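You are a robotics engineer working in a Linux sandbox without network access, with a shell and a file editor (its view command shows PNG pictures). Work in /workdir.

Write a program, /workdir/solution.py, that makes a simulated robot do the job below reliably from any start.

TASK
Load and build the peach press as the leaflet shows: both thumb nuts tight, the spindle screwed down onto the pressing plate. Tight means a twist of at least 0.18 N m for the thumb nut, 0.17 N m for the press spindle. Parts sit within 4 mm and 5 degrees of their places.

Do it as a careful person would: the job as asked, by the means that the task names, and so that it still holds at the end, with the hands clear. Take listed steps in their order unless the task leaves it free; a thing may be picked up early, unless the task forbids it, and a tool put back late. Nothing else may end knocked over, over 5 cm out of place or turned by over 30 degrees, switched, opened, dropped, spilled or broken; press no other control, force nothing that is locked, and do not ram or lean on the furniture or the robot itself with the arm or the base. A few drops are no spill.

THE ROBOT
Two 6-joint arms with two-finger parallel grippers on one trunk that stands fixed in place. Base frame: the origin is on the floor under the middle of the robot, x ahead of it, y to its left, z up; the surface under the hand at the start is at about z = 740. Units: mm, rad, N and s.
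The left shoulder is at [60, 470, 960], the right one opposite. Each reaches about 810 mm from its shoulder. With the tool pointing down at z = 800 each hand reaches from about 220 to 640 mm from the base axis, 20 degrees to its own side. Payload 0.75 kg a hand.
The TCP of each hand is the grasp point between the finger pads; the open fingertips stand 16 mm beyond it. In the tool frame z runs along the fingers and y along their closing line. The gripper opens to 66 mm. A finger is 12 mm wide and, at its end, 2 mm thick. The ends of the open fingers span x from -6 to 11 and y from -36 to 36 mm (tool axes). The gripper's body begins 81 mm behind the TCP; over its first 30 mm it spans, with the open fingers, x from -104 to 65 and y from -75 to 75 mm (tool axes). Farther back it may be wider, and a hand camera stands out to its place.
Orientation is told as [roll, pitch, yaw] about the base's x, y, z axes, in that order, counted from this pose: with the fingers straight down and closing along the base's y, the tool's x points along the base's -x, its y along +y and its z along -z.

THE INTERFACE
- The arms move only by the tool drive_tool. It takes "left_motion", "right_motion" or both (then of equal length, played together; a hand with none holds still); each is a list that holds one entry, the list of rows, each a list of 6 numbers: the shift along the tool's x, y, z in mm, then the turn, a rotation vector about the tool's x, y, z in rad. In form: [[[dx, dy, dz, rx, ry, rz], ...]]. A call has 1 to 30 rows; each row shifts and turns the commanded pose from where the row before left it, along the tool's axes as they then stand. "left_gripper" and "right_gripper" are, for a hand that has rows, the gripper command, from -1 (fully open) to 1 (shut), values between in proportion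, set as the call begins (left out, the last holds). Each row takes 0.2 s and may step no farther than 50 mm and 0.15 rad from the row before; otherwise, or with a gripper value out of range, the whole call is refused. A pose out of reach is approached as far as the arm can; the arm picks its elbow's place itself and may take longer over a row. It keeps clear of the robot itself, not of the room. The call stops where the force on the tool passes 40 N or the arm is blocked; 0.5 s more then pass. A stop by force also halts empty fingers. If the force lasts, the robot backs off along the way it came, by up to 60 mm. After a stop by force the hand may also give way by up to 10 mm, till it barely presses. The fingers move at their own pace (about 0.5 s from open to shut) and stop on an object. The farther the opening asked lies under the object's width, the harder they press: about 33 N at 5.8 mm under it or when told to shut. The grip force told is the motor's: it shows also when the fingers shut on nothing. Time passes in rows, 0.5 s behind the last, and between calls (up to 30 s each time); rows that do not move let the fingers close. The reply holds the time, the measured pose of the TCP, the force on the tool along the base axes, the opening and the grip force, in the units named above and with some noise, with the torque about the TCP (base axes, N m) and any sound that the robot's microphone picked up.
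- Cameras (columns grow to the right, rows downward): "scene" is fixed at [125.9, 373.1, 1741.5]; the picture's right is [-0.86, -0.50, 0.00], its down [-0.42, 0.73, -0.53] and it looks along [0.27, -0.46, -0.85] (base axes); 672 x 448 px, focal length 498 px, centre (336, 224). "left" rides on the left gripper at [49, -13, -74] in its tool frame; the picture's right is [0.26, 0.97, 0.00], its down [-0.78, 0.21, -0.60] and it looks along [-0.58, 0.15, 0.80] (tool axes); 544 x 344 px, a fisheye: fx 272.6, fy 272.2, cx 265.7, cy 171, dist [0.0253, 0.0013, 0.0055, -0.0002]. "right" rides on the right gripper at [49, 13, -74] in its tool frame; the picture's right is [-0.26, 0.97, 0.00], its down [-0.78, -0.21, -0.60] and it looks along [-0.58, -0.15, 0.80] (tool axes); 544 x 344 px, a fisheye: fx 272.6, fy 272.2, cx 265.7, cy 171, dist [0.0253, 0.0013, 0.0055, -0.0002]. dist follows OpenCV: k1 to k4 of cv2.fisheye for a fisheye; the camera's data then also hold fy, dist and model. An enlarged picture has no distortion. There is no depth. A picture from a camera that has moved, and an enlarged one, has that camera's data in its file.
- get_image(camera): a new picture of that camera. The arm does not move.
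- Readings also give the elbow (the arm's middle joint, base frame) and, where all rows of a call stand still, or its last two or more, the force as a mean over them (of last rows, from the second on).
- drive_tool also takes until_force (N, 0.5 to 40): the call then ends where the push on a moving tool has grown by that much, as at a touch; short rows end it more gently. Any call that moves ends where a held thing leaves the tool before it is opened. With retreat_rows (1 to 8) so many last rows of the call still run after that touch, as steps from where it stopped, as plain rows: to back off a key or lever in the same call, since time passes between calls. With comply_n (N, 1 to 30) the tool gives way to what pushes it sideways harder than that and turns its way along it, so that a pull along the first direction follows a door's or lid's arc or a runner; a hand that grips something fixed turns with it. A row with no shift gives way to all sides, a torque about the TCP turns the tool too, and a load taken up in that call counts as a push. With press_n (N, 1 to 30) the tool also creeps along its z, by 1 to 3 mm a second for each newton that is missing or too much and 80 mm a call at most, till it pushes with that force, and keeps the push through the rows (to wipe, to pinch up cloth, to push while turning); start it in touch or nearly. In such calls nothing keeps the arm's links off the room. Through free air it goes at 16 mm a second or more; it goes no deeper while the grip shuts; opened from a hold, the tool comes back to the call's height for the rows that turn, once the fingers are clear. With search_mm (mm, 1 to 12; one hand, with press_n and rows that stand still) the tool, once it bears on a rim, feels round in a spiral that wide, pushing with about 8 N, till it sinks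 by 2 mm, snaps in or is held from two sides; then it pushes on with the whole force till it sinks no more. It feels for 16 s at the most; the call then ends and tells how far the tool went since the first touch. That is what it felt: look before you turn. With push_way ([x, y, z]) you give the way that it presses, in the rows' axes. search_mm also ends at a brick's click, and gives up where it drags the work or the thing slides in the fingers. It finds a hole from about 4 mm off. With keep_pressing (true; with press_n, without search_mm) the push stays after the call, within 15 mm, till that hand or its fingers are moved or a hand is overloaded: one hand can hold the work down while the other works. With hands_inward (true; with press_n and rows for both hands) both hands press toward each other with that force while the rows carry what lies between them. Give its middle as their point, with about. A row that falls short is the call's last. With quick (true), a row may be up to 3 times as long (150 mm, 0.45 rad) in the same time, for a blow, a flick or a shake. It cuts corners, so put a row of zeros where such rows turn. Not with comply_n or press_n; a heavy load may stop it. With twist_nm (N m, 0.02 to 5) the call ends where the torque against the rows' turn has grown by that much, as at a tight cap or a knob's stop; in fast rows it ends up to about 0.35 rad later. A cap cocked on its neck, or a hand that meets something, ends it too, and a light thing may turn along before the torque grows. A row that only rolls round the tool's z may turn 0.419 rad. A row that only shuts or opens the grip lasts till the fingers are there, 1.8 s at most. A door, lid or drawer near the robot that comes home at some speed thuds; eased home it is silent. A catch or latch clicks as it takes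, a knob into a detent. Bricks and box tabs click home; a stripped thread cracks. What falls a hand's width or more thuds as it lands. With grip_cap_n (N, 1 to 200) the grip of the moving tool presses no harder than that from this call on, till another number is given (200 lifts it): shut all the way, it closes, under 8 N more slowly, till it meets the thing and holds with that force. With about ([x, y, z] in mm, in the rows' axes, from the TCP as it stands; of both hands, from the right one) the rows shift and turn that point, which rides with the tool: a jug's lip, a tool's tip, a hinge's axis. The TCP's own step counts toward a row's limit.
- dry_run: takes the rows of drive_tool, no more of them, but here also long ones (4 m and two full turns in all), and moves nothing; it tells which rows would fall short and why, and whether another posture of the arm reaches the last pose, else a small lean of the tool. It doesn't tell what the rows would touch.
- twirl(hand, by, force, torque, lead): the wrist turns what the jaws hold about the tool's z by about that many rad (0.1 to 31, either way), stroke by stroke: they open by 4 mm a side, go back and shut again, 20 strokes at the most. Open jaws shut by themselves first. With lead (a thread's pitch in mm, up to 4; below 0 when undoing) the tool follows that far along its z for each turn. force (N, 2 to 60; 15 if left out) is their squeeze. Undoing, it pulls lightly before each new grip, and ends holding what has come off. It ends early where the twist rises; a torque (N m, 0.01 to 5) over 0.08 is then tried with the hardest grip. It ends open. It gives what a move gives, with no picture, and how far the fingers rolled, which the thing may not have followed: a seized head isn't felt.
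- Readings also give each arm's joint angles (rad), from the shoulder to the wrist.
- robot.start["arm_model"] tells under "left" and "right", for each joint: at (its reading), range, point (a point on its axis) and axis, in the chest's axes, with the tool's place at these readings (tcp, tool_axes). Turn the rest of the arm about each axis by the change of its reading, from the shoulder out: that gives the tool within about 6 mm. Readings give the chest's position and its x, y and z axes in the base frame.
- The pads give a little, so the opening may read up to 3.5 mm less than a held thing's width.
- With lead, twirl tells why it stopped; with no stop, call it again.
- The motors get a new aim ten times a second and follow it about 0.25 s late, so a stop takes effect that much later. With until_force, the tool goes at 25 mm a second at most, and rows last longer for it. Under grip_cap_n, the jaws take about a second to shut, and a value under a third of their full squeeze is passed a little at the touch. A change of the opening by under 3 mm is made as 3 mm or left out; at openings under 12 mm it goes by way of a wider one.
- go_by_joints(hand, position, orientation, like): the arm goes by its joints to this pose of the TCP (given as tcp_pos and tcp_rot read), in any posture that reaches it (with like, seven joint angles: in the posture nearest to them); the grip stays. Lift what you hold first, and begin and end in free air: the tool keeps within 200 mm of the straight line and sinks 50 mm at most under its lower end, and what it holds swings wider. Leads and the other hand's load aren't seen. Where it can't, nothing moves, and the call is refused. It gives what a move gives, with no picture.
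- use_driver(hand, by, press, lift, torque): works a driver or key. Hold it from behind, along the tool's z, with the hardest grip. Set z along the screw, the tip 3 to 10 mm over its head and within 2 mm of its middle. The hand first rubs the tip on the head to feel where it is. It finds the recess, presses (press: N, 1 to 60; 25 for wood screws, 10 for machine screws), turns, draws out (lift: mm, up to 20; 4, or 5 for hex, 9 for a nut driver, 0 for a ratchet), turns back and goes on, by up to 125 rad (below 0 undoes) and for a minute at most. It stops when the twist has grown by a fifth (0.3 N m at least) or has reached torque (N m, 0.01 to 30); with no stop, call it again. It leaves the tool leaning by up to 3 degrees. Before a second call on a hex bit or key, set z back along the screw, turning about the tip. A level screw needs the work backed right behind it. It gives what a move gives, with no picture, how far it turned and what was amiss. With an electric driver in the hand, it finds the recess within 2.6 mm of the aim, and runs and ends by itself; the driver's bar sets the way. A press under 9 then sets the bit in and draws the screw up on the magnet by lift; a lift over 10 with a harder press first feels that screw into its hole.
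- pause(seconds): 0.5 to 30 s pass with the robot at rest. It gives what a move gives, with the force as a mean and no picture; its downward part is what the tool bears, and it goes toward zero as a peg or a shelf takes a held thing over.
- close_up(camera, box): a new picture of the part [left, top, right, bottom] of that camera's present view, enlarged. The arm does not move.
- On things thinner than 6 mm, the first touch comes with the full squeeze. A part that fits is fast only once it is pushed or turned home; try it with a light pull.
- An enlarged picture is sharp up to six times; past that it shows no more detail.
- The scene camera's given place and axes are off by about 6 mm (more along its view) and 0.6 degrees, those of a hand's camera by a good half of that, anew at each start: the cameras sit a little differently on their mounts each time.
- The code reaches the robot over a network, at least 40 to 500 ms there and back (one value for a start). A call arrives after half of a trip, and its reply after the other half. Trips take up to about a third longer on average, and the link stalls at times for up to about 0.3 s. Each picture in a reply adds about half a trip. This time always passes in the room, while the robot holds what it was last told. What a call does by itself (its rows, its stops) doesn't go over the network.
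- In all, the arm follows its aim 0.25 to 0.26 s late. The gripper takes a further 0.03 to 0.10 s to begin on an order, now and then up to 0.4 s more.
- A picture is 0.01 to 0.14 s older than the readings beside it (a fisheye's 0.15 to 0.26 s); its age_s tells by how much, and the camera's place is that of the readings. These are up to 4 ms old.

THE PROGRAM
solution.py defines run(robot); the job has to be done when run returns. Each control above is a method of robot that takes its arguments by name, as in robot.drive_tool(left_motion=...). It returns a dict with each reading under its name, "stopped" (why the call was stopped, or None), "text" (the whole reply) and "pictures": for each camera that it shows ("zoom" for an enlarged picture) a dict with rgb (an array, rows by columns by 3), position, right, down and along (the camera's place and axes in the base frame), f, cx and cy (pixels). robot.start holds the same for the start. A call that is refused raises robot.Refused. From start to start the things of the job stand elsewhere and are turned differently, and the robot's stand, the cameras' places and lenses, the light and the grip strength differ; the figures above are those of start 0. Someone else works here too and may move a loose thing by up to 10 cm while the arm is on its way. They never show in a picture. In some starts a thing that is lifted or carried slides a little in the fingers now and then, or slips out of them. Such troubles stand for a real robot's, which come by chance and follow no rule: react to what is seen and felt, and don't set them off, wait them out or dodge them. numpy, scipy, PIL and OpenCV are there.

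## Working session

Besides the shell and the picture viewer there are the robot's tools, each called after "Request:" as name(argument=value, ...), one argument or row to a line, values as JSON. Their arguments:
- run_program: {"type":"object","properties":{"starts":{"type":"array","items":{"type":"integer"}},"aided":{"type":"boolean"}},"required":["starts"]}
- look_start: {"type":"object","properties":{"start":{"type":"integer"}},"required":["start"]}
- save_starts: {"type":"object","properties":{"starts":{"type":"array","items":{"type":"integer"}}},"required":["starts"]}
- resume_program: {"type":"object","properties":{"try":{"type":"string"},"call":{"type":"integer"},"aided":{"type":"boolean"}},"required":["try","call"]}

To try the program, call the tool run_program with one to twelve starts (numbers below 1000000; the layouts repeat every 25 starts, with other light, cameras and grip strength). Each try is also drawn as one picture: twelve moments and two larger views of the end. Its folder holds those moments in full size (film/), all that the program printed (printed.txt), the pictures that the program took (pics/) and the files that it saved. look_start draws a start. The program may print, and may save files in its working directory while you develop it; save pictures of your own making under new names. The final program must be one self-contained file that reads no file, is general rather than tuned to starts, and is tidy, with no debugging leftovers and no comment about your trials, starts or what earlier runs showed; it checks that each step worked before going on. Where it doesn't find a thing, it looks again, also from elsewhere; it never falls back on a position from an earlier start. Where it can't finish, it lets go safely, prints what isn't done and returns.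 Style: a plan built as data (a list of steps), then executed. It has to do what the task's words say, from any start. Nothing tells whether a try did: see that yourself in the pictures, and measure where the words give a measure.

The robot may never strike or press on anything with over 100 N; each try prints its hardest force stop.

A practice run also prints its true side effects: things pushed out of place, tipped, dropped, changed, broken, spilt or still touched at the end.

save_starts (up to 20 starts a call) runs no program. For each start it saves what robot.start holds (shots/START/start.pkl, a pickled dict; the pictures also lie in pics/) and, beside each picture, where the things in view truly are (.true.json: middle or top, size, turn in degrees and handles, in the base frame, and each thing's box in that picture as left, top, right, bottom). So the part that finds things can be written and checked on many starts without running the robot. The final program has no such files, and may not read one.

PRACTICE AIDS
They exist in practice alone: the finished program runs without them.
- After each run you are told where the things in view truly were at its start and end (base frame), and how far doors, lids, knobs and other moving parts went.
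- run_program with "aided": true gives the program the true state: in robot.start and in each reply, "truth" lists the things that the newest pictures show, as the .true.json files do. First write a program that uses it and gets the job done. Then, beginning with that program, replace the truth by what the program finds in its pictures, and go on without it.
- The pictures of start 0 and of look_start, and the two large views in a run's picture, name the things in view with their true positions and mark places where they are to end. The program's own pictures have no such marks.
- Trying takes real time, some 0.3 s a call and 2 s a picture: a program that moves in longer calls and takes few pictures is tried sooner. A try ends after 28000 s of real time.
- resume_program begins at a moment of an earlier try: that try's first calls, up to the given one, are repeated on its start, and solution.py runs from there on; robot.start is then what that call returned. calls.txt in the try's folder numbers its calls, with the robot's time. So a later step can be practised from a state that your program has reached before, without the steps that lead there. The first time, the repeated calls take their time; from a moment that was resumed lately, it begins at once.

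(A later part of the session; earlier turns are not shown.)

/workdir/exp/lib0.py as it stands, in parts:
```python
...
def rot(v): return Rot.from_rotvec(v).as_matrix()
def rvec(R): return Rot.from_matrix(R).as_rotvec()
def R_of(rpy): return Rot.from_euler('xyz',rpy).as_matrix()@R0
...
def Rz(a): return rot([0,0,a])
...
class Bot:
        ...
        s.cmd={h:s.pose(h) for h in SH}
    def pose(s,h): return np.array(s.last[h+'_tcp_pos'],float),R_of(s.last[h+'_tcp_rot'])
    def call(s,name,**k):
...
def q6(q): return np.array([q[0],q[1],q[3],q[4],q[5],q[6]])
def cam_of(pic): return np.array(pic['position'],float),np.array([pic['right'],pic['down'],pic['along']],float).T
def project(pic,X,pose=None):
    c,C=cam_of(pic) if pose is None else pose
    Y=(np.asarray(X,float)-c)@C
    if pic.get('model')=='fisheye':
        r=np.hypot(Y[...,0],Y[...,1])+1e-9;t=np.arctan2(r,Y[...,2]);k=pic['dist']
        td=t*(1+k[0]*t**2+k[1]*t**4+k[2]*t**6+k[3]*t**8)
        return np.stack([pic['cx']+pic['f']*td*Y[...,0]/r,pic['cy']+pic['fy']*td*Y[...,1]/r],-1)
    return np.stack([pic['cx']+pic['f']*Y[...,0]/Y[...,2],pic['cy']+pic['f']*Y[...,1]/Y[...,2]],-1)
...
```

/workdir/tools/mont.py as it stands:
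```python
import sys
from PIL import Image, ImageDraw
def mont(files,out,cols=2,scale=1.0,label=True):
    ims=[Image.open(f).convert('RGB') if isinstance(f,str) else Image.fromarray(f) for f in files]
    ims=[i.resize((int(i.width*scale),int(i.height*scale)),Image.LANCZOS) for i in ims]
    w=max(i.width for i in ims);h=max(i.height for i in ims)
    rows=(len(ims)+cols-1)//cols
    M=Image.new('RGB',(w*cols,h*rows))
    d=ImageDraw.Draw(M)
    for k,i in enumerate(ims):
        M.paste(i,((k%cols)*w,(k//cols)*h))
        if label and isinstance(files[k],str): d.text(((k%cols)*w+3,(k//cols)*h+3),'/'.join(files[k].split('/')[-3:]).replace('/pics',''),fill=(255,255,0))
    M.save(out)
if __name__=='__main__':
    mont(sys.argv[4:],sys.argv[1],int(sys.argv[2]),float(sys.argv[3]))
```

View /workdir/tmp/m.png

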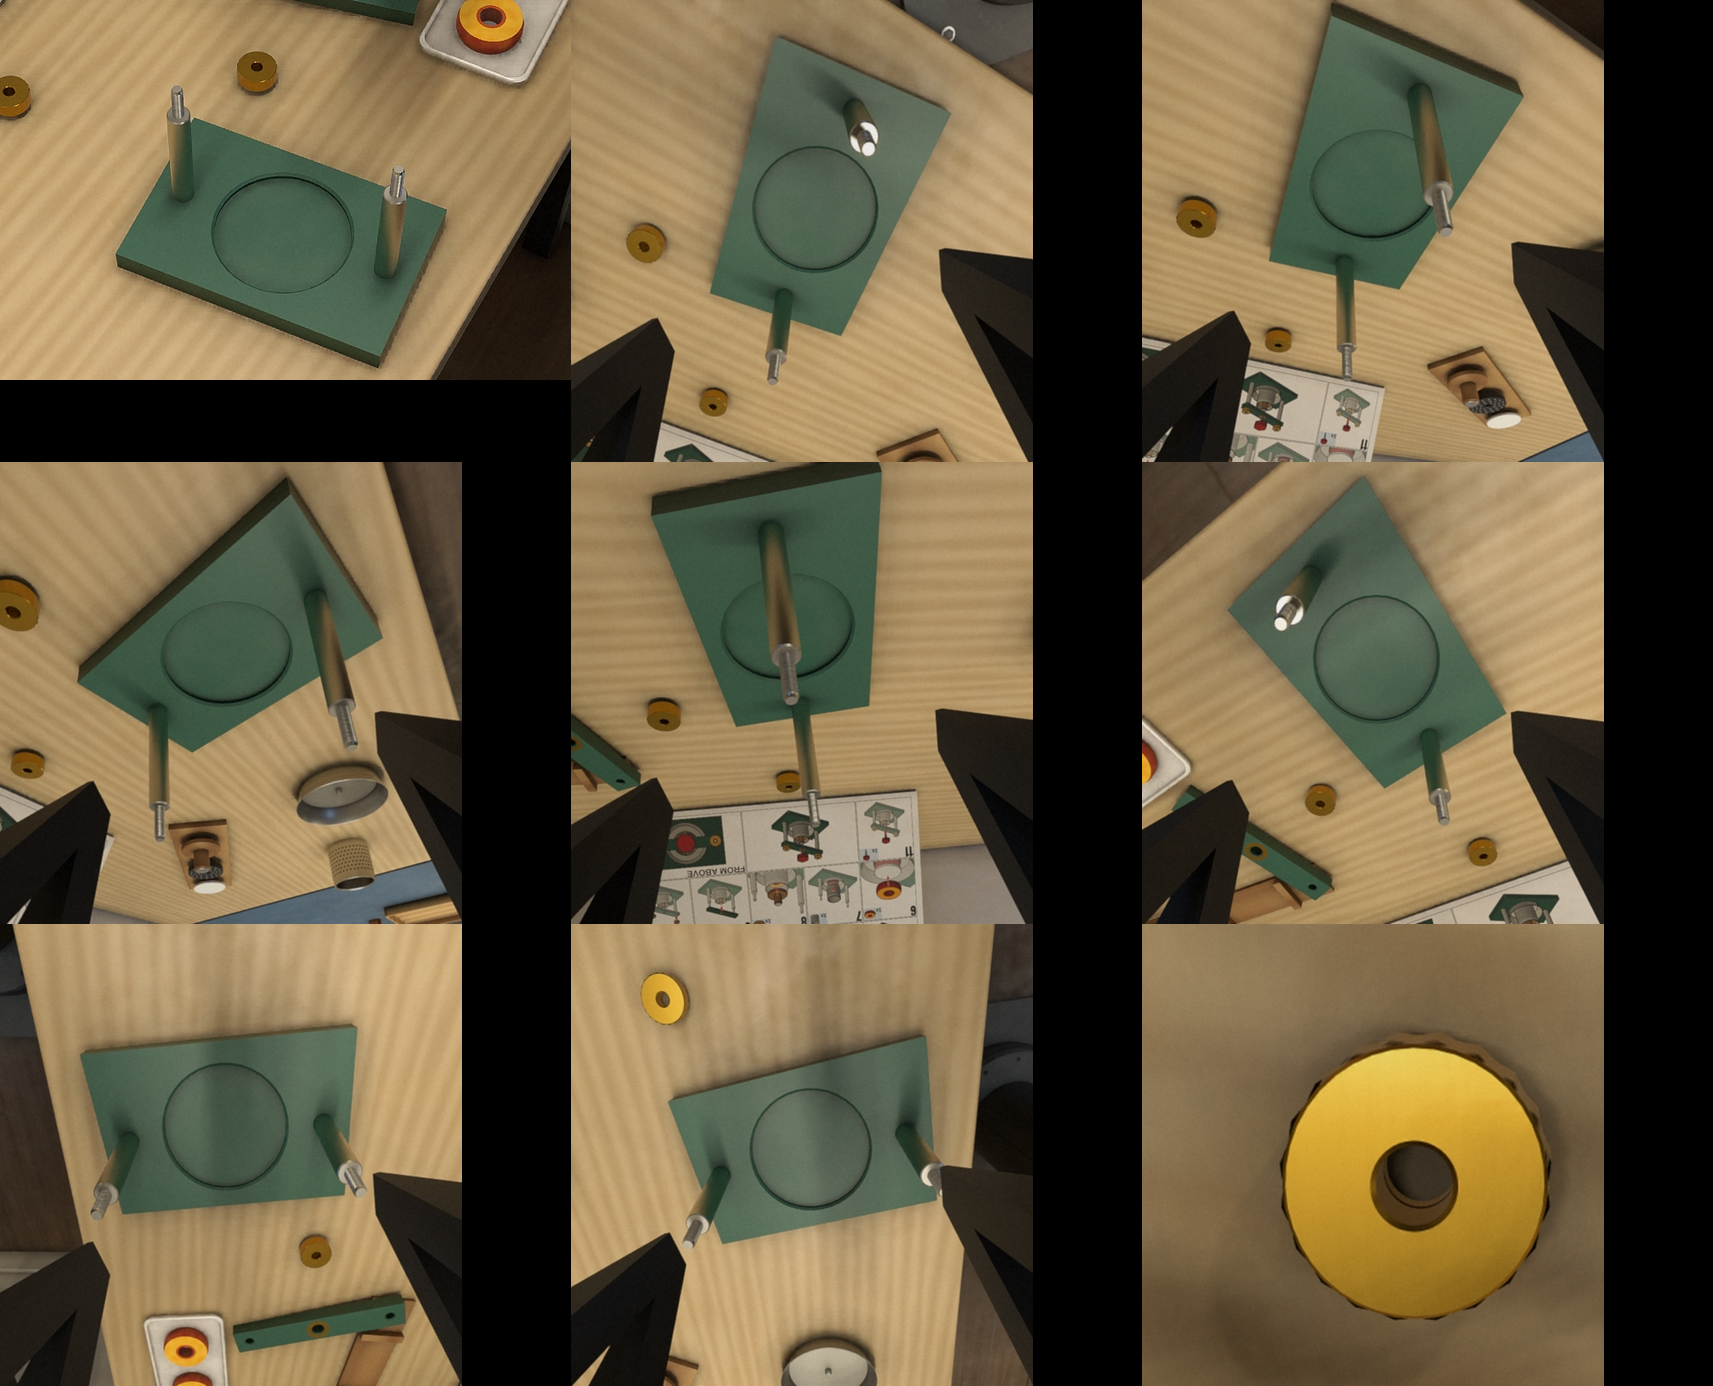

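View /workdir/tmp/m2.png

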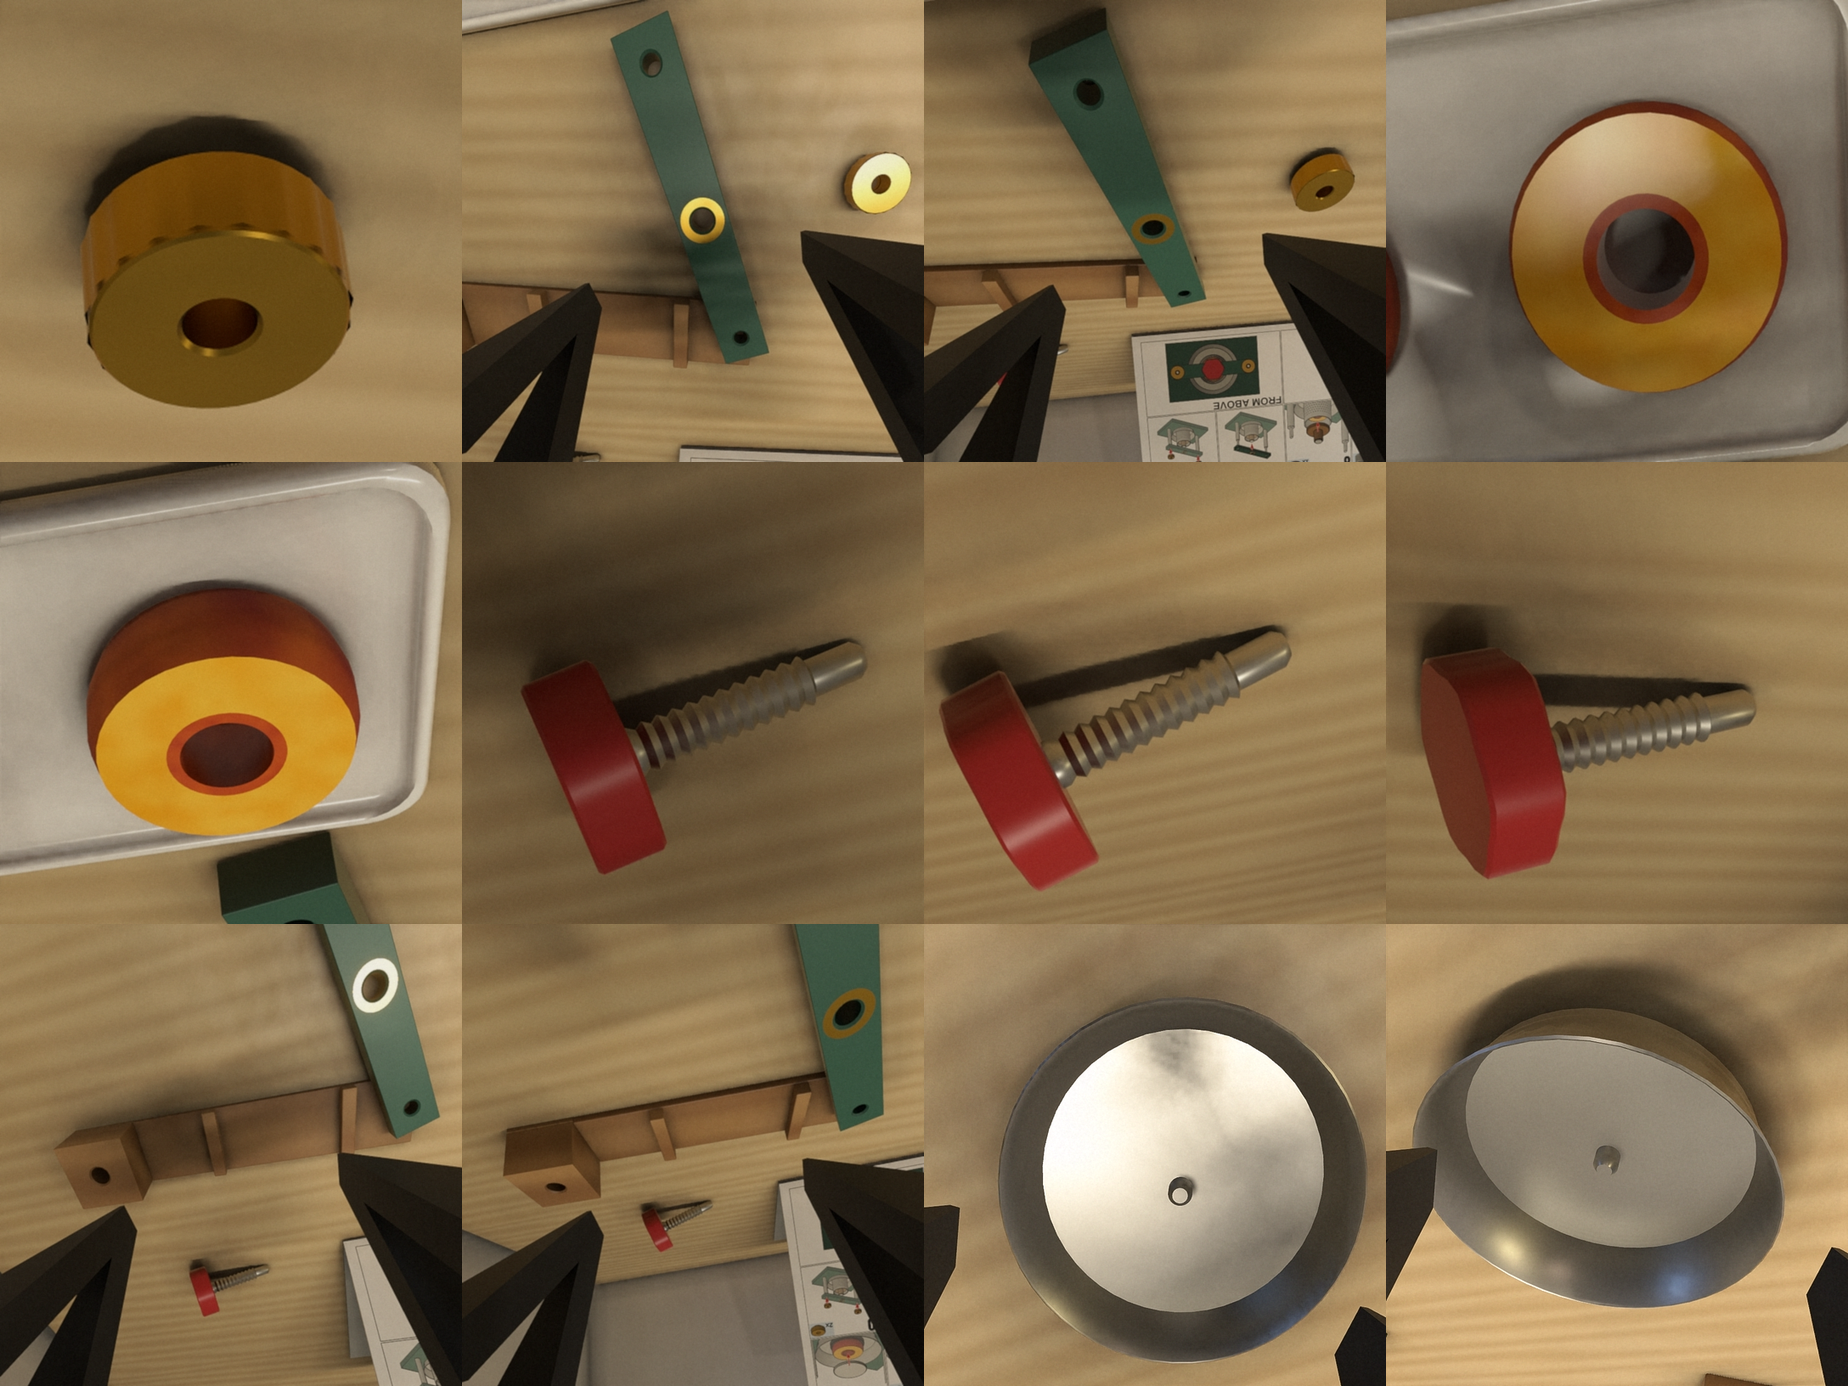

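View /workdir/tmp/m3.png

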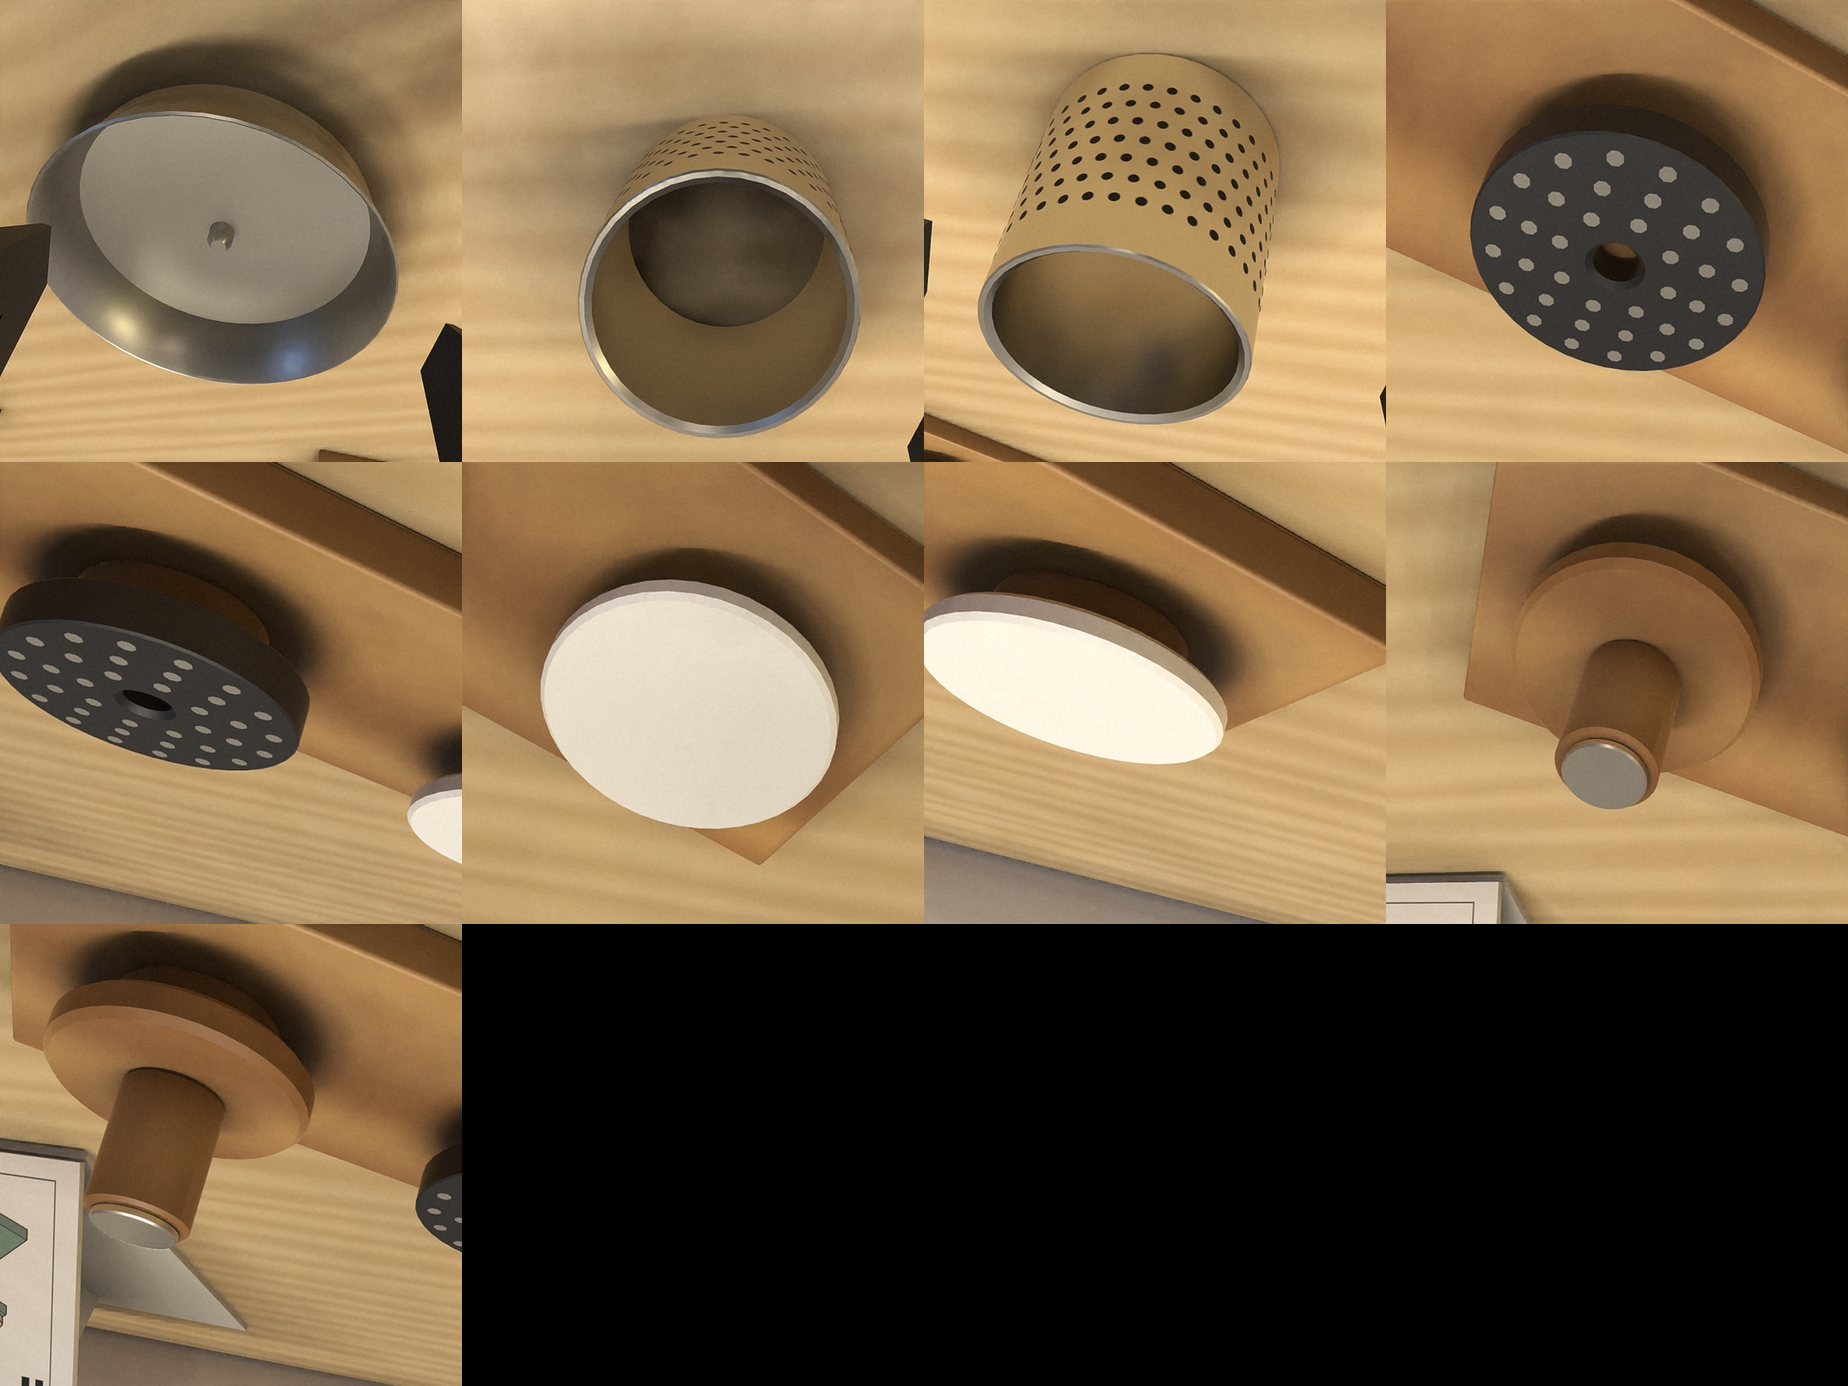

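```bash
cd /workdir && cat > tools/metro.py <<'EOF'
import sys,cv2
exec(open('/workdir/exp/lib0.py').read())
from scipy.optimize import least_squares
from scipy.ndimage import map_coordinates
sys.path.insert(0,'/workdir/tools')
from mont import mont
def circ(r,z,x=0,n=48):
    a=np.linspace(0,2*np.pi,n,endpoint=False)
    return np.c_[x+r*np.cos(a),r*np.sin(a),np.full(n,z)],np.c_[-np.sin(a),np.cos(a),0*a]
def seg(a,b,n=14):
    a=np.array(a,float);b=np.array(b,float);t=((np.arange(n)+.5)/n)[:,None]
    return a+t*(b-a),np.tile((b-a)/np.linalg.norm(b-a),(n,1))
def sil(r0,z0,r1,z1,x,c,n=8):
    d=c[:2]-[x,0];D=np.hypot(*d);k=(r1-r0)/(z1-z0);q=np.clip((r0+k*(c[2]-z0))/D,-.999,.999);a0=np.arctan2(d[1],d[0]);o=[]
    for s in(1,-1):
        a=a0+s*np.arccos(q);o.append(seg([x+r0*np.cos(a),r0*np.sin(a),z0],[x+r1*np.cos(a),r1*np.sin(a),z1],n))
    return o
def hit_lathe(P,c,x,prof,eps=0.6):
    D=c-P;L=np.linalg.norm(D,axis=1);D=D/L[:,None];O=P-[x,0,0];H=np.zeros(len(P),bool)
    with np.errstate(all='ignore'):
      for (r0,z0),(r1,z1) in zip(prof[:-1],prof[1:]):
        if abs(z1-z0)<1e-6:
            t=(z0-O[:,2])/D[:,2];r=np.hypot(O[:,0]+t*D[:,0],O[:,1]+t*D[:,1]);H|=(t>eps)&(r>min(r0,r1))&(r<max(r0,r1))
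        else:
            k=(r1-r0)/(z1-z0);e=r0+k*(O[:,2]-z0);f=k*D[:,2]
            A=D[:,0]**2+D[:,1]**2-f*f;B=O[:,0]*D[:,0]+O[:,1]*D[:,1]-e*f;C=O[:,0]**2+O[:,1]**2-e*e;S=np.sqrt(B*B-A*C)
            for s in(1,-1):
                t=(-B+s*S)/A;z=O[:,2]+t*D[:,2];H|=(t>eps)&(z>min(z0,z1))&(z<max(z0,z1))
    return H
def hit_box(P,c,lo,hi):
    D=c-P;lo=np.array(lo)+.1;hi=np.array(hi)-.1
    with np.errstate(all='ignore'):
        a=(lo-P)/D;b=(hi-P)/D
    t0=np.minimum(a,b).max(1);t1=np.maximum(a,b).min(1);return (t1>np.maximum(t0,0))
def box_edges(a,b,z0,z1):
    E=[];C=[(a,b),(-a,b),(-a,-b),(a,-b)]
    for i in range(4):
        p,q=C[i],C[(i+1)%4]
        for z in(z0,z1):E.append(seg([*p,z],[*q,z],20))
        E.append(seg([*p,z0],[*p,z1],3))
    return E
def lathe_edges(prof,x,c,n=48):
    E=[circ(r,z,x,n) for r,z in prof if r>0]
    for (r0,z0),(r1,z1) in zip(prof[:-1],prof[1:]):
        if z1-z0>4: E+=sil(r0,z0,r1,z1,x,c)
    return E
def cat(E): return np.vstack([e[0] for e in E]),np.vstack([e[1] for e in E])
def search(img,uv,nrm,rng):
    s=np.arange(-rng-2,rng+2.01,.5);Q=uv[:,None]+s[None,:,None]*nrm[:,None];tg=nrm[:,::-1]*[1,-1]
    V=sum(cv2.remap(img,(Q+k*tg[:,None])[...,0].astype('f4'),(Q+k*tg[:,None])[...,1].astype('f4'),cv2.INTER_LINEAR,borderMode=cv2.BORDER_REPLICATE) for k in(-1.5,0,1.5))/3
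    G=np.linalg.norm(V[:,4:]-V[:,:-4],axis=2);s=s[2:-2]
    pk=(G[:,1:-1]>G[:,:-2])&(G[:,1:-1]>=G[:,2:]);sc=np.where(pk,np.minimum(G[:,1:-1],.35)*np.exp(-.5*(s[1:-1]/(rng*.7))**2),0)
    j=sc.argmax(1)+1;i=np.arange(len(j));a,b,c=G[i,j-1],G[i,j],G[i,j+1]
    return s[j]+.25*(a-c)/np.minimum(a-2*b+c,-1e-6),np.where(sc.max(1)>0,b,0)
def prep(pic): return cv2.GaussianBlur(np.log(pic['rgb'].astype('f4')+25),(0,0),.8)
def pose_in(pic,p,R):
    c,C=cam_of(pic);return R.T@(c-p),R.T@C
def upd(pose,d):
    c,C=pose;Q=rot(d[3:]);return Q@c+d[:3],Q@C
def coarse(pic,model,g,pose,rng=70):
    img=cv2.GaussianBlur(prep(pic),(0,0),1.5);gx=cv2.Sobel(img,-1,1,0)/8;gy=cv2.Sobel(img,-1,0,1)/8
    A=[np.minimum(np.linalg.norm(gx*np.cos(a)+gy*np.sin(a),axis=2),.04) for a in np.arange(8)*np.pi/8]
    A=[np.pad(cv2.dilate(a,np.ones((3,3))),rng+1) for a in A];best=None
    for sc in(.94,.97,1,1.03,1.06):
      for yaw in(-.05,0,.05):
        ps=upd((pose[0]*sc,pose[1]),np.array([0,0,0,0,0,yaw]))
        P,T,vis=model(g,ps[0]);uv=project(pic,P[vis],ps);t=project(pic,P[vis]+.1*T[vis],ps)-uv;k=np.round(np.arctan2(t[:,0],-t[:,1])/np.pi*8).astype(int)%8
        S=np.zeros((2*rng+1,)*2,'f4');H,W=img.shape[:2]
        for (u,v),kk in zip(np.round(uv).astype(int),k):
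            if 0<=u<W and 0<=v<H:S+=A[kk][v+1:v+2*rng+2,u+1:u+2*rng+2]
        j=np.unravel_index(S.argmax(),S.shape)
        if best is None or S.max()>best[0]:best=(S.max(),P[vis],uv+[j[1]-rng,j[0]-rng],ps)
    _,P,uv,ps=best
    r=least_squares(lambda d:np.r_[(project(pic,P,upd(ps,d))-uv).ravel()/10,d[3:]*30],np.zeros(6));return upd(ps,r.x)
def fit(pics,poses,model,g,free,rngs=(8,6,4,3,2,2),wrot=5.,axisym=False):
    imgs=[prep(p) for p in pics];g=dict(g)
    for it,rng in enumerate(rngs):
        M=[]
        for pic,img,ps in zip(pics,imgs,poses):
            P,T,vis=model(g,ps[0]);uv=project(pic,P,ps);t=project(pic,P+.1*T,ps)-uv;n=t[:,::-1]*[-1,1];n/=np.linalg.norm(n,axis=1)[:,None]+1e-9
            H,W=img.shape[:2];vis&=(uv[:,0]>3)&(uv[:,0]<W-4)&(uv[:,1]>3)&(uv[:,1]<H-4)
            d,st=search(img,uv,n,rng);vis&=st>.05;M.append((vis,(uv+d[:,None]*n)[vis],n[vis],np.sqrt(np.minimum(st[vis],.3)/.3)))
        fr=free if it>0 else []
        def res(x):
            gg=dict(g);gg.update({k:g[k]+v for k,v in zip(fr,x)});o=[x[:len(fr)]*.3]
            for i,(pic,ps,(vis,uv,n,w)) in enumerate(zip(pics,poses,M)):
                d=x[len(fr)+6*i:][:6];q=upd(ps,d);P=model(gg,q[0],False)[0][vis];o+=[w*((project(pic,P,q)-uv)*n).sum(1),d[3:]*wrot]
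            return np.concatenate(o)
        r=least_squares(res,np.zeros(len(fr)+6*len(pics)),loss='cauchy',f_scale=max(.5,rng/4),max_nfev=8,x_scale=np.r_[np.ones(len(fr)),np.tile([1,1,1,.01,.01,.01],len(pics))])
        g.update({k:g[k]+v for k,v in zip(fr,r.x)});poses=[upd(ps,r.x[len(fr)+6*i:][:6]) for i,ps in enumerate(poses)]
    print('median res',np.median(np.abs(r.fun)).round(2),{k:round(float(g[k]),2) for k in free})
    return g,poses
def draw(pic,model,g,ps,s=1):
    im=cv2.resize(pic['rgb'],None,fx=s,fy=s,interpolation=cv2.INTER_CUBIC);P,T,vis=model(g,ps[0])
    for u,v in project(pic,P[vis],ps): cv2.circle(im,(int(((u+.5)*s-.5)*16),int(((v+.5)*s-.5)*16)),14,(255,0,255),-1,cv2.LINE_AA,4)
    return im
def base_model(g,c,want=True):
    prof=[(g['rp'],g['h']),(g['rp'],g['zs']),(g['rs'],g['zs']),(g['rs'],g['zt']-g['ch']),(g['rs']-g['ch'],g['zt']),(0,g['zt'])]
    E=box_edges(100,g['w'],0,g['h'])+[circ(g['rr'],g['h'])]
    for x in(g['xp'],-g['xp']):E+=lathe_edges(prof,x,c,16)
    P,T=cat(E);P2,T2=circ(g['rr2'],g['h']-g['dr'])
    vis=None
    if want:
        vis=np.r_[~hit_box(P,c,[-100,-g['w'],0],[100,g['w'],g['h']]),~hit_lathe(P2,c,0,[(g['rr'],g['h']),(300,g['h'])])]
    P=np.vstack([P,P2]);T=np.vstack([T,T2])
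    if want:
        for x in(g['xp'],-g['xp']):vis&=~hit_lathe(P,c,x,prof)
    return P,T,vis
def report(l,ps,p,R):
    c,C=cam_of(l['pic']);ct=p+R@ps[0];Ct=R@ps[1];E=Ct@C.T
    if l['cam']=='scene': print('scene',np.round(ct-c,1),np.round(np.degrees(rvec(E)),2));return
    h=l['cam'];tp=np.array(l['read'][h+'_tcp_pos']);Rt=R_of(l['read'][h+'_tcp_rot'])
    print(h,'dTCP',np.round(ct+E@(tp-c)-tp,1),'drot base',np.round(np.degrees(rvec(E)),2),'tool',np.round(np.degrees(Rt.T@rvec(E)),2),'q',np.round(q6(l['read'][h+'_joint angles']),2),'m',np.round(Rt.T@(c-tp),1))
EOF
cat > /tmp/t.py <<'EOF'
exec(open('tools/metro.py').read())
L=pickle.load(open('runs/004_start0/log.pkl','rb'))[1:9]
g=dict(w=65,h=16,rr=46,rr2=46,dr=4,xp=78,rp=8,zs=118,rs=4,zt=143,ch=1)
p=np.array([418,-176,740.]);R=Rz(np.radians(6))
pics=[l['pic'] for l in L]
poses=[coarse(q,base_model,g,pose_in(q,p,R)) for q in pics]
g,poses=fit(pics,poses,base_model,g,['w','h','rr','rr2','dr','xp','rp','zs','rs','zt'],rngs=(10,8,6,5,4,3,2,2))
for l,ps in zip(L,poses):report(l,ps,p,R)
mont([draw(q,base_model,g,ps) for q,ps in zip(pics,poses)][:6],'tmp/m.png',3,1)
EOF
time python3 /tmp/t.py
```

```text
median res 0.22 {'w': 65.01, 'h': 17.31, 'rr': 48.77, 'rr2': 48.63, 'dr': 4.86, 'xp': 77.97, 'rp': 7.81, 'zs': 115.08, 'rs': 3.86, 'zt': 142.72}
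scene [ 2.7 -5.5 -0.4] [ 0.25  0.21 -0.05]
right dTCP [-1.2 -1.8  2.4] drot base [-1.66 -1.14  1.3 ] tool [ 2.    0.15 -1.31] q [ 0.73  0.13  1.45 -0.01  1.56  0.05] m [ 48.1  13.5 -74.4]
right dTCP [-1.7 -1.9  1.1] drot base [-1.76 -1.38  1.64] tool [ 1.45  0.03 -2.37] q [ 0.77 -0.36  2.2  -0.05  0.92  0.11] m [ 48.2  13.5 -74.2]
right dTCP [-3.1 -4.3 -1.6] drot base [-1.94 -0.72  1.99] tool [ 0.24  1.51 -2.43] q [ 0.23 -0.31  2.23  0.5   0.97 -1.2 ] m [ 47.6  12.8 -74.4]
right dTCP [-2.1  2.2  2.7] drot base [-1.2  -1.71  1.62] tool [ 0.52 -1.46 -2.14] q [ 1.22 -0.21  2.15 -0.52  1.    1.28] m [ 48.2  13.6 -74.5]
right dTCP [-1.5  0.9  1.9] drot base [-1.48 -1.19  1.24] tool [ 1.05 -1.58 -1.24] q [ 0.83  0.3   1.21 -0.01  1.63  1.14] m [ 48.9  13.5 -74.6]
right dTCP [0.1 3.  1.7] drot base [-1.52 -1.02  0.86] tool [-0.59 -1.73 -0.86] q [ 0.79  0.58  0.77 -0.01  1.8   2.1 ] m [ 49.2  12.9 -74.5]
right dTCP [ 1.1 -3.8  2.2] drot base [-1.65 -0.91  1.3 ] tool [ 0.74  1.77 -1.25] q [ 0.59  0.23  1.35 -0.01  1.59 -1.1 ] m [ 47.7  12.9 -74.4]
real	0m43.168s
user	0m44.831s
sys	0m0.895s
```

View /workdir/tmp/m.png

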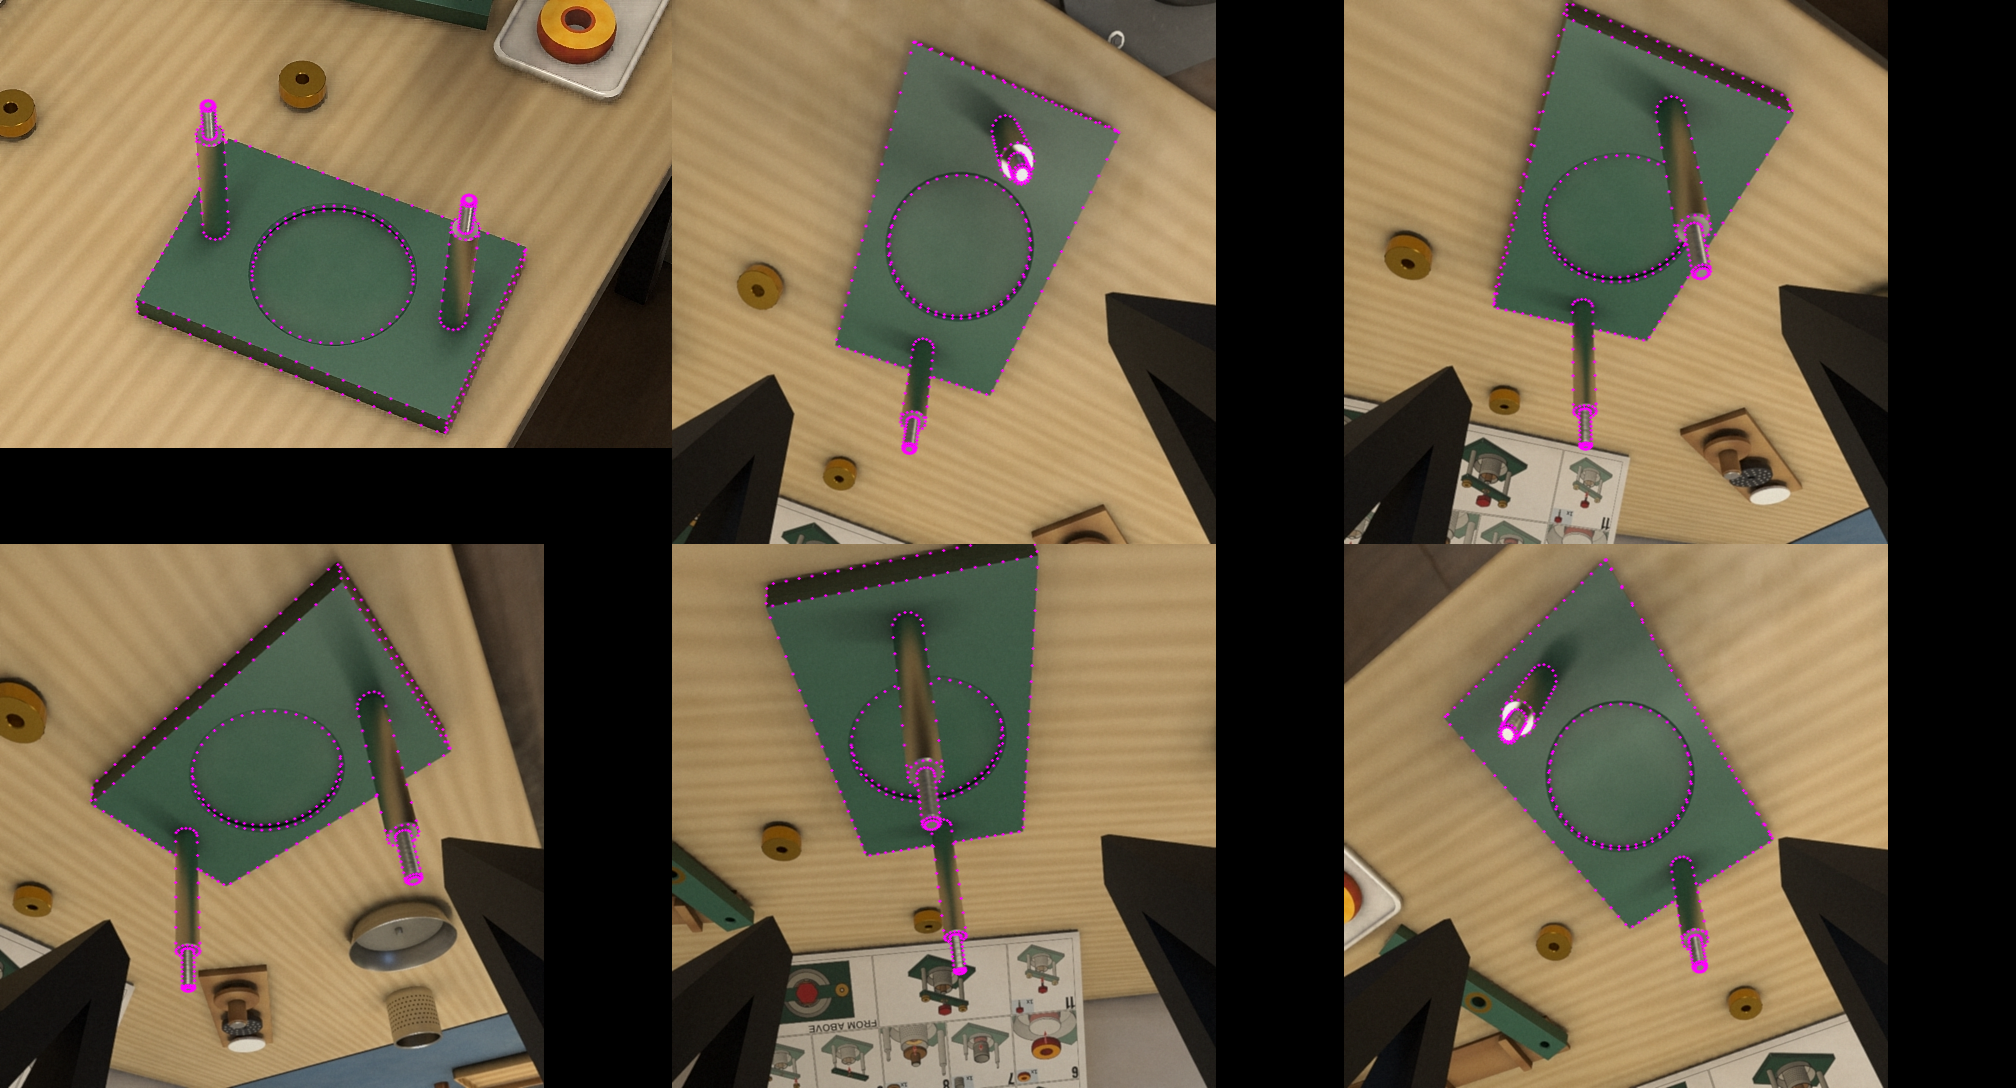

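```bash
cd /workdir && cat >> tools/metro.py <<'EOF'
def lathe_model(fn,extra=None):
    def model(g,c,want=True):
        prof=fn(g);n0=fn(model.g0)
        E=[circ(r,z) for (r,z),(r0,_) in zip(prof,n0) if r0>0]
        for i in range(len(prof)-1):
            if n0[i+1][1]-n0[i][1]>4: E+=sil(*prof[i],*prof[i+1],0,c)
        if extra:E+=[circ(r,z) for r,z in extra(g)]
        P,T=cat(E);return P,T,(~hit_lathe(P,c,0,prof,.3) if want else None)
    return model
def corrected(l,dr,dt=(0,0,0)):
    h=l['cam'];c,C=cam_of(l['pic']);tp=np.array(l['read'][h+'_tcp_pos']);E=rot(np.radians(dr))
    return tp+dt+E@(c-tp),E@C
EOF
cat > /tmp/t.py <<'EOF'
exec(open('tools/metro.py').read())
L=pickle.load(open('runs/004_start0/log.pkl','rb'))
out=[]
def job(idx,fn,g,free,p,extra=None,dr=(-1.6,-1.1,1.3),rngs=(16,12,8,6,4,3,3)):
    m=lathe_model(fn,extra);m.g0=dict(g);ls=[L[i] for i in idx];pics=[l['pic'] for l in ls];p=np.array(p,float)
    poses=[]
    for l in ls:
        c,C=corrected(l,dr);poses.append(coarse(l['pic'],m,g,(c-p,C),110))
    g,poses=fit(pics,poses,m,g,free,rngs=rngs,wrot=20)
    for l,ps in zip(ls,poses):report(l,ps,p,np.eye(3))
    out.extend(draw(q,m,g,ps) for q,ps in zip(pics,poses))
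job([20,21],lambda g:[(0,0),(g['r0'],0),(56,g['h']),(g['ri'],g['h']),(g['rf'],g['zf']),(g['rp'],g['zf']),(g['rp'],g['zp']-g['cp']),(g['rt'],g['zp']),(0,g['zp'])],dict(r0=48,h=27,ri=55,rf=47,zf=2,rp=4,zp=10,cp=2,rt=2.5),['r0','rf','zf','rp','zp','rt','ri'],[427,89,740],dr=(0,0,0))
job([22,23],lambda g:[(g['rb'],0),(g['ro'],0),(g['ro'],g['h']),(g['rm'],g['h']),(g['ri'],g['h']-g['c']),(g['ri'],0)],dict(rb=32,ro=32.5,h=66,rm=31.5,ri=29.5,c=1.5),['h','rm','ri','c'],[486,281,740],dr=(0,0,0))
job([24,25],lambda g:[(g['rh'],0),(28,0),(28,g['h']),(g['rc'],g['h']),(g['rh'],g['h']-g['c']),(g['rh'],0)],dict(h=8,rh=4.5,rc=6,c=1.5),['h','rh','rc','c'],[681,151,760],dr=(0,0,0))
job([26,27],lambda g:[(0,0),(g['rb'],0),(28,g['c0']),(28,5-g['c']),(g['rt'],5),(0,5)],dict(rb=27,c0=1,c=1,rt=27),['c0','c','rt'],[725,224,760],dr=(0,0,0))
job([28,29],lambda g:[(0,0),(27,0),(28,1),(28,g['h']-1),(g['rt'],g['h']),(g['rk'],g['h']),(g['rk'],g['hk']-1),(g['rk']-1,g['hk']),(g['rc'],g['hk']),(g['rc'],g['ht']),(0,g['ht'])],dict(h=7,rt=27,rk=11,hk=36,rc=9,ht=38),['h','rt','rk','hk','rc','ht'],[636,79,760],dr=(0,0,0))
job([9,10],lambda g:[(g['rh'],0),(g['rb'],0),(g['rb'],g['z0']),(15,g['z0']),(15,g['z1']),(g['rt'],g['h']),(g['rc'],g['h']),(g['rh'],g['h']-.5),(g['rh'],0)],dict(rh=4.3,rb=9,z0=5,z1=16.3,rt=14,h=17,rc=4.8),['rh','z0','rt','rc'],[508,-296,740])
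job([13,14],lambda g:[(g['rh'],0),(g['rb'],0),(26,g['z0']),(26,g['z1']),(g['rt'],16),(g['rh'],16),(g['rh'],0)],dict(rh=8.5,rb=24,z0=5,z1=11,rt=24,ry=11),['rh','rb','rt','ry'],[375,-426,744],extra=lambda g:[(g['ry'],16)])
mont(out[:8],'tmp/m.png',4,.9);mont(out[8:],'tmp/m2.png',3,1)
EOF
time python3 /tmp/t.py | cut -c1-150
```

```text
median res 0.29 {'r0': 46.46, 'rf': 46.98, 'zf': 5.16, 'rp': 4.04, 'zp': 11.99, 'rt': 2.49, 'ri': 56.0}
left dTCP [-0.1  0.9  5.3] drot base [-2.91  3.78  7.26] tool [ 4.65  0.5  -7.32] q [0.82 0.64 1.24 0.01 1.25 0.01] m [ 50.1 -13.5 -74.7]
left dTCP [16.9 15.2  2.3] drot base [-2.06  3.66 -8.46] tool [7.24 1.09 5.96] q [ 0.82  0.34  1.97 -0.01  0.4   0.03] m [ 49.2 -13.  -75.5]
median res 0.31 {'h': 69.23, 'rm': 32.49, 'ri': 30.98, 'c': 2.04}
left dTCP [-2.  -0.1 13.1] drot base [-3.2   2.87  1.76] tool [ 4.07  1.29 -1.82] q [0.43 0.4  1.59 0.02 1.14 0.  ] m [ 50.5 -12.8 -74.8]
left dTCP [20.7 33.9  4.8] drot base [ -2.93   2.93 -23.83] tool [13.52  1.85 19.97] q [0.43 0.13 2.2  0.02 0.37 0.  ] m [ 49.7 -13.  -75.2]
median res 0.24 {'h': 7.72, 'rh': 4.58, 'rc': 5.76, 'c': 1.23}
left dTCP [1.4 3.1 0.4] drot base [-3.4   2.27  3.97] tool [ 1.85  0.46 -5.37] q [0.48 0.81 1.03 0.   0.84 0.02] m [ 49.4 -12.9 -75.1]
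left dTCP [20.4 28.4 -1.9] drot base [-3.26  2.73 -9.13] tool [9.31 1.12 3.68] q [ 0.49  0.69  1.59 -0.02  0.09  0.05] m [ 49.2 -12.8 -75.6]
median res 0.29 {'c0': 1.51, 'c': 0.4, 'rt': 28.24}
left dTCP [1.6 7.2 2.3] drot base [-4.14  2.51  1.36] tool [ 3.66  0.91 -3.33] q [0.36 0.86 0.95 0.01 0.88 0.01] m [ 49.7 -12.6 -75.3]
left dTCP [-16.2  23.6   2.3] drot base [-4.94 -6.92  1.16] tool [ 0.93 -8.2  -2.35] q [ 0.36  0.73  1.54 -0.01  0.11  0.03] m [ 49.1 -12.5 -75.4]
median res 0.4 {'h': 7.38, 'rt': 28.71, 'rk': 10.91, 'hk': 35.96, 'rc': 8.91, 'ht': 37.21}
left dTCP [8.7 9.  1. ] drot base [-3.16  4.07 -2.56] tool [5.51 1.66 0.07] q [0.6  0.78 1.03 0.01 0.87 0.01] m [ 49.6 -13.4 -75.4]
left dTCP [11.5 11.9  1.3] drot base [-2.39  4.46  2.91] tool [ 1.17  2.36 -5.21] q [ 0.61  0.65  1.6  -0.06  0.13  0.08] m [ 49.2 -13.2 -75.6]
median res 0.44 {'rh': 4.38, 'z0': 5.54, 'rt': 14.64, 'rc': 4.94}
right dTCP [ 3.4 -1.1  3.6] drot base [-1.92  2.3   0.05] tool [0.95 2.84 0.12] q [ 0.38  0.7   1.16 -0.    1.48  0.01] m [ 48.5  13.7 -74.5]
right dTCP [-0.5 -9.7 -2.3] drot base [-1.44 -1.57 12.18] tool [ -4.27  -0.97 -11.56] q [ 0.39  0.19  2.23 -0.05  0.22  0.07] m [ 48.4  13.4 -74.2]
median res 0.14 {'rh': 8.93, 'rb': 24.54, 'rt': 24.55, 'ry': 11.47}
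right dTCP [-1.5 -1.2  3.3] drot base [-1.61 -0.08  0.89] tool [ 1.75  0.14 -0.58] q [0.15 0.2  1.99 0.   1.14 0.01] m [ 49.1  13.5 -74.6]
right dTCP [-3.8 -3.1  0.7] drot base [-1.75 -0.39  6.76] tool [-1.74 -0.13 -6.77] q [ 0.18 -0.26  2.78 -0.16  0.11  0.19] m [ 48.5  13.6 -74.3]
real	0m23.103s
user	0m24.066s
sys	0m1.247s
```

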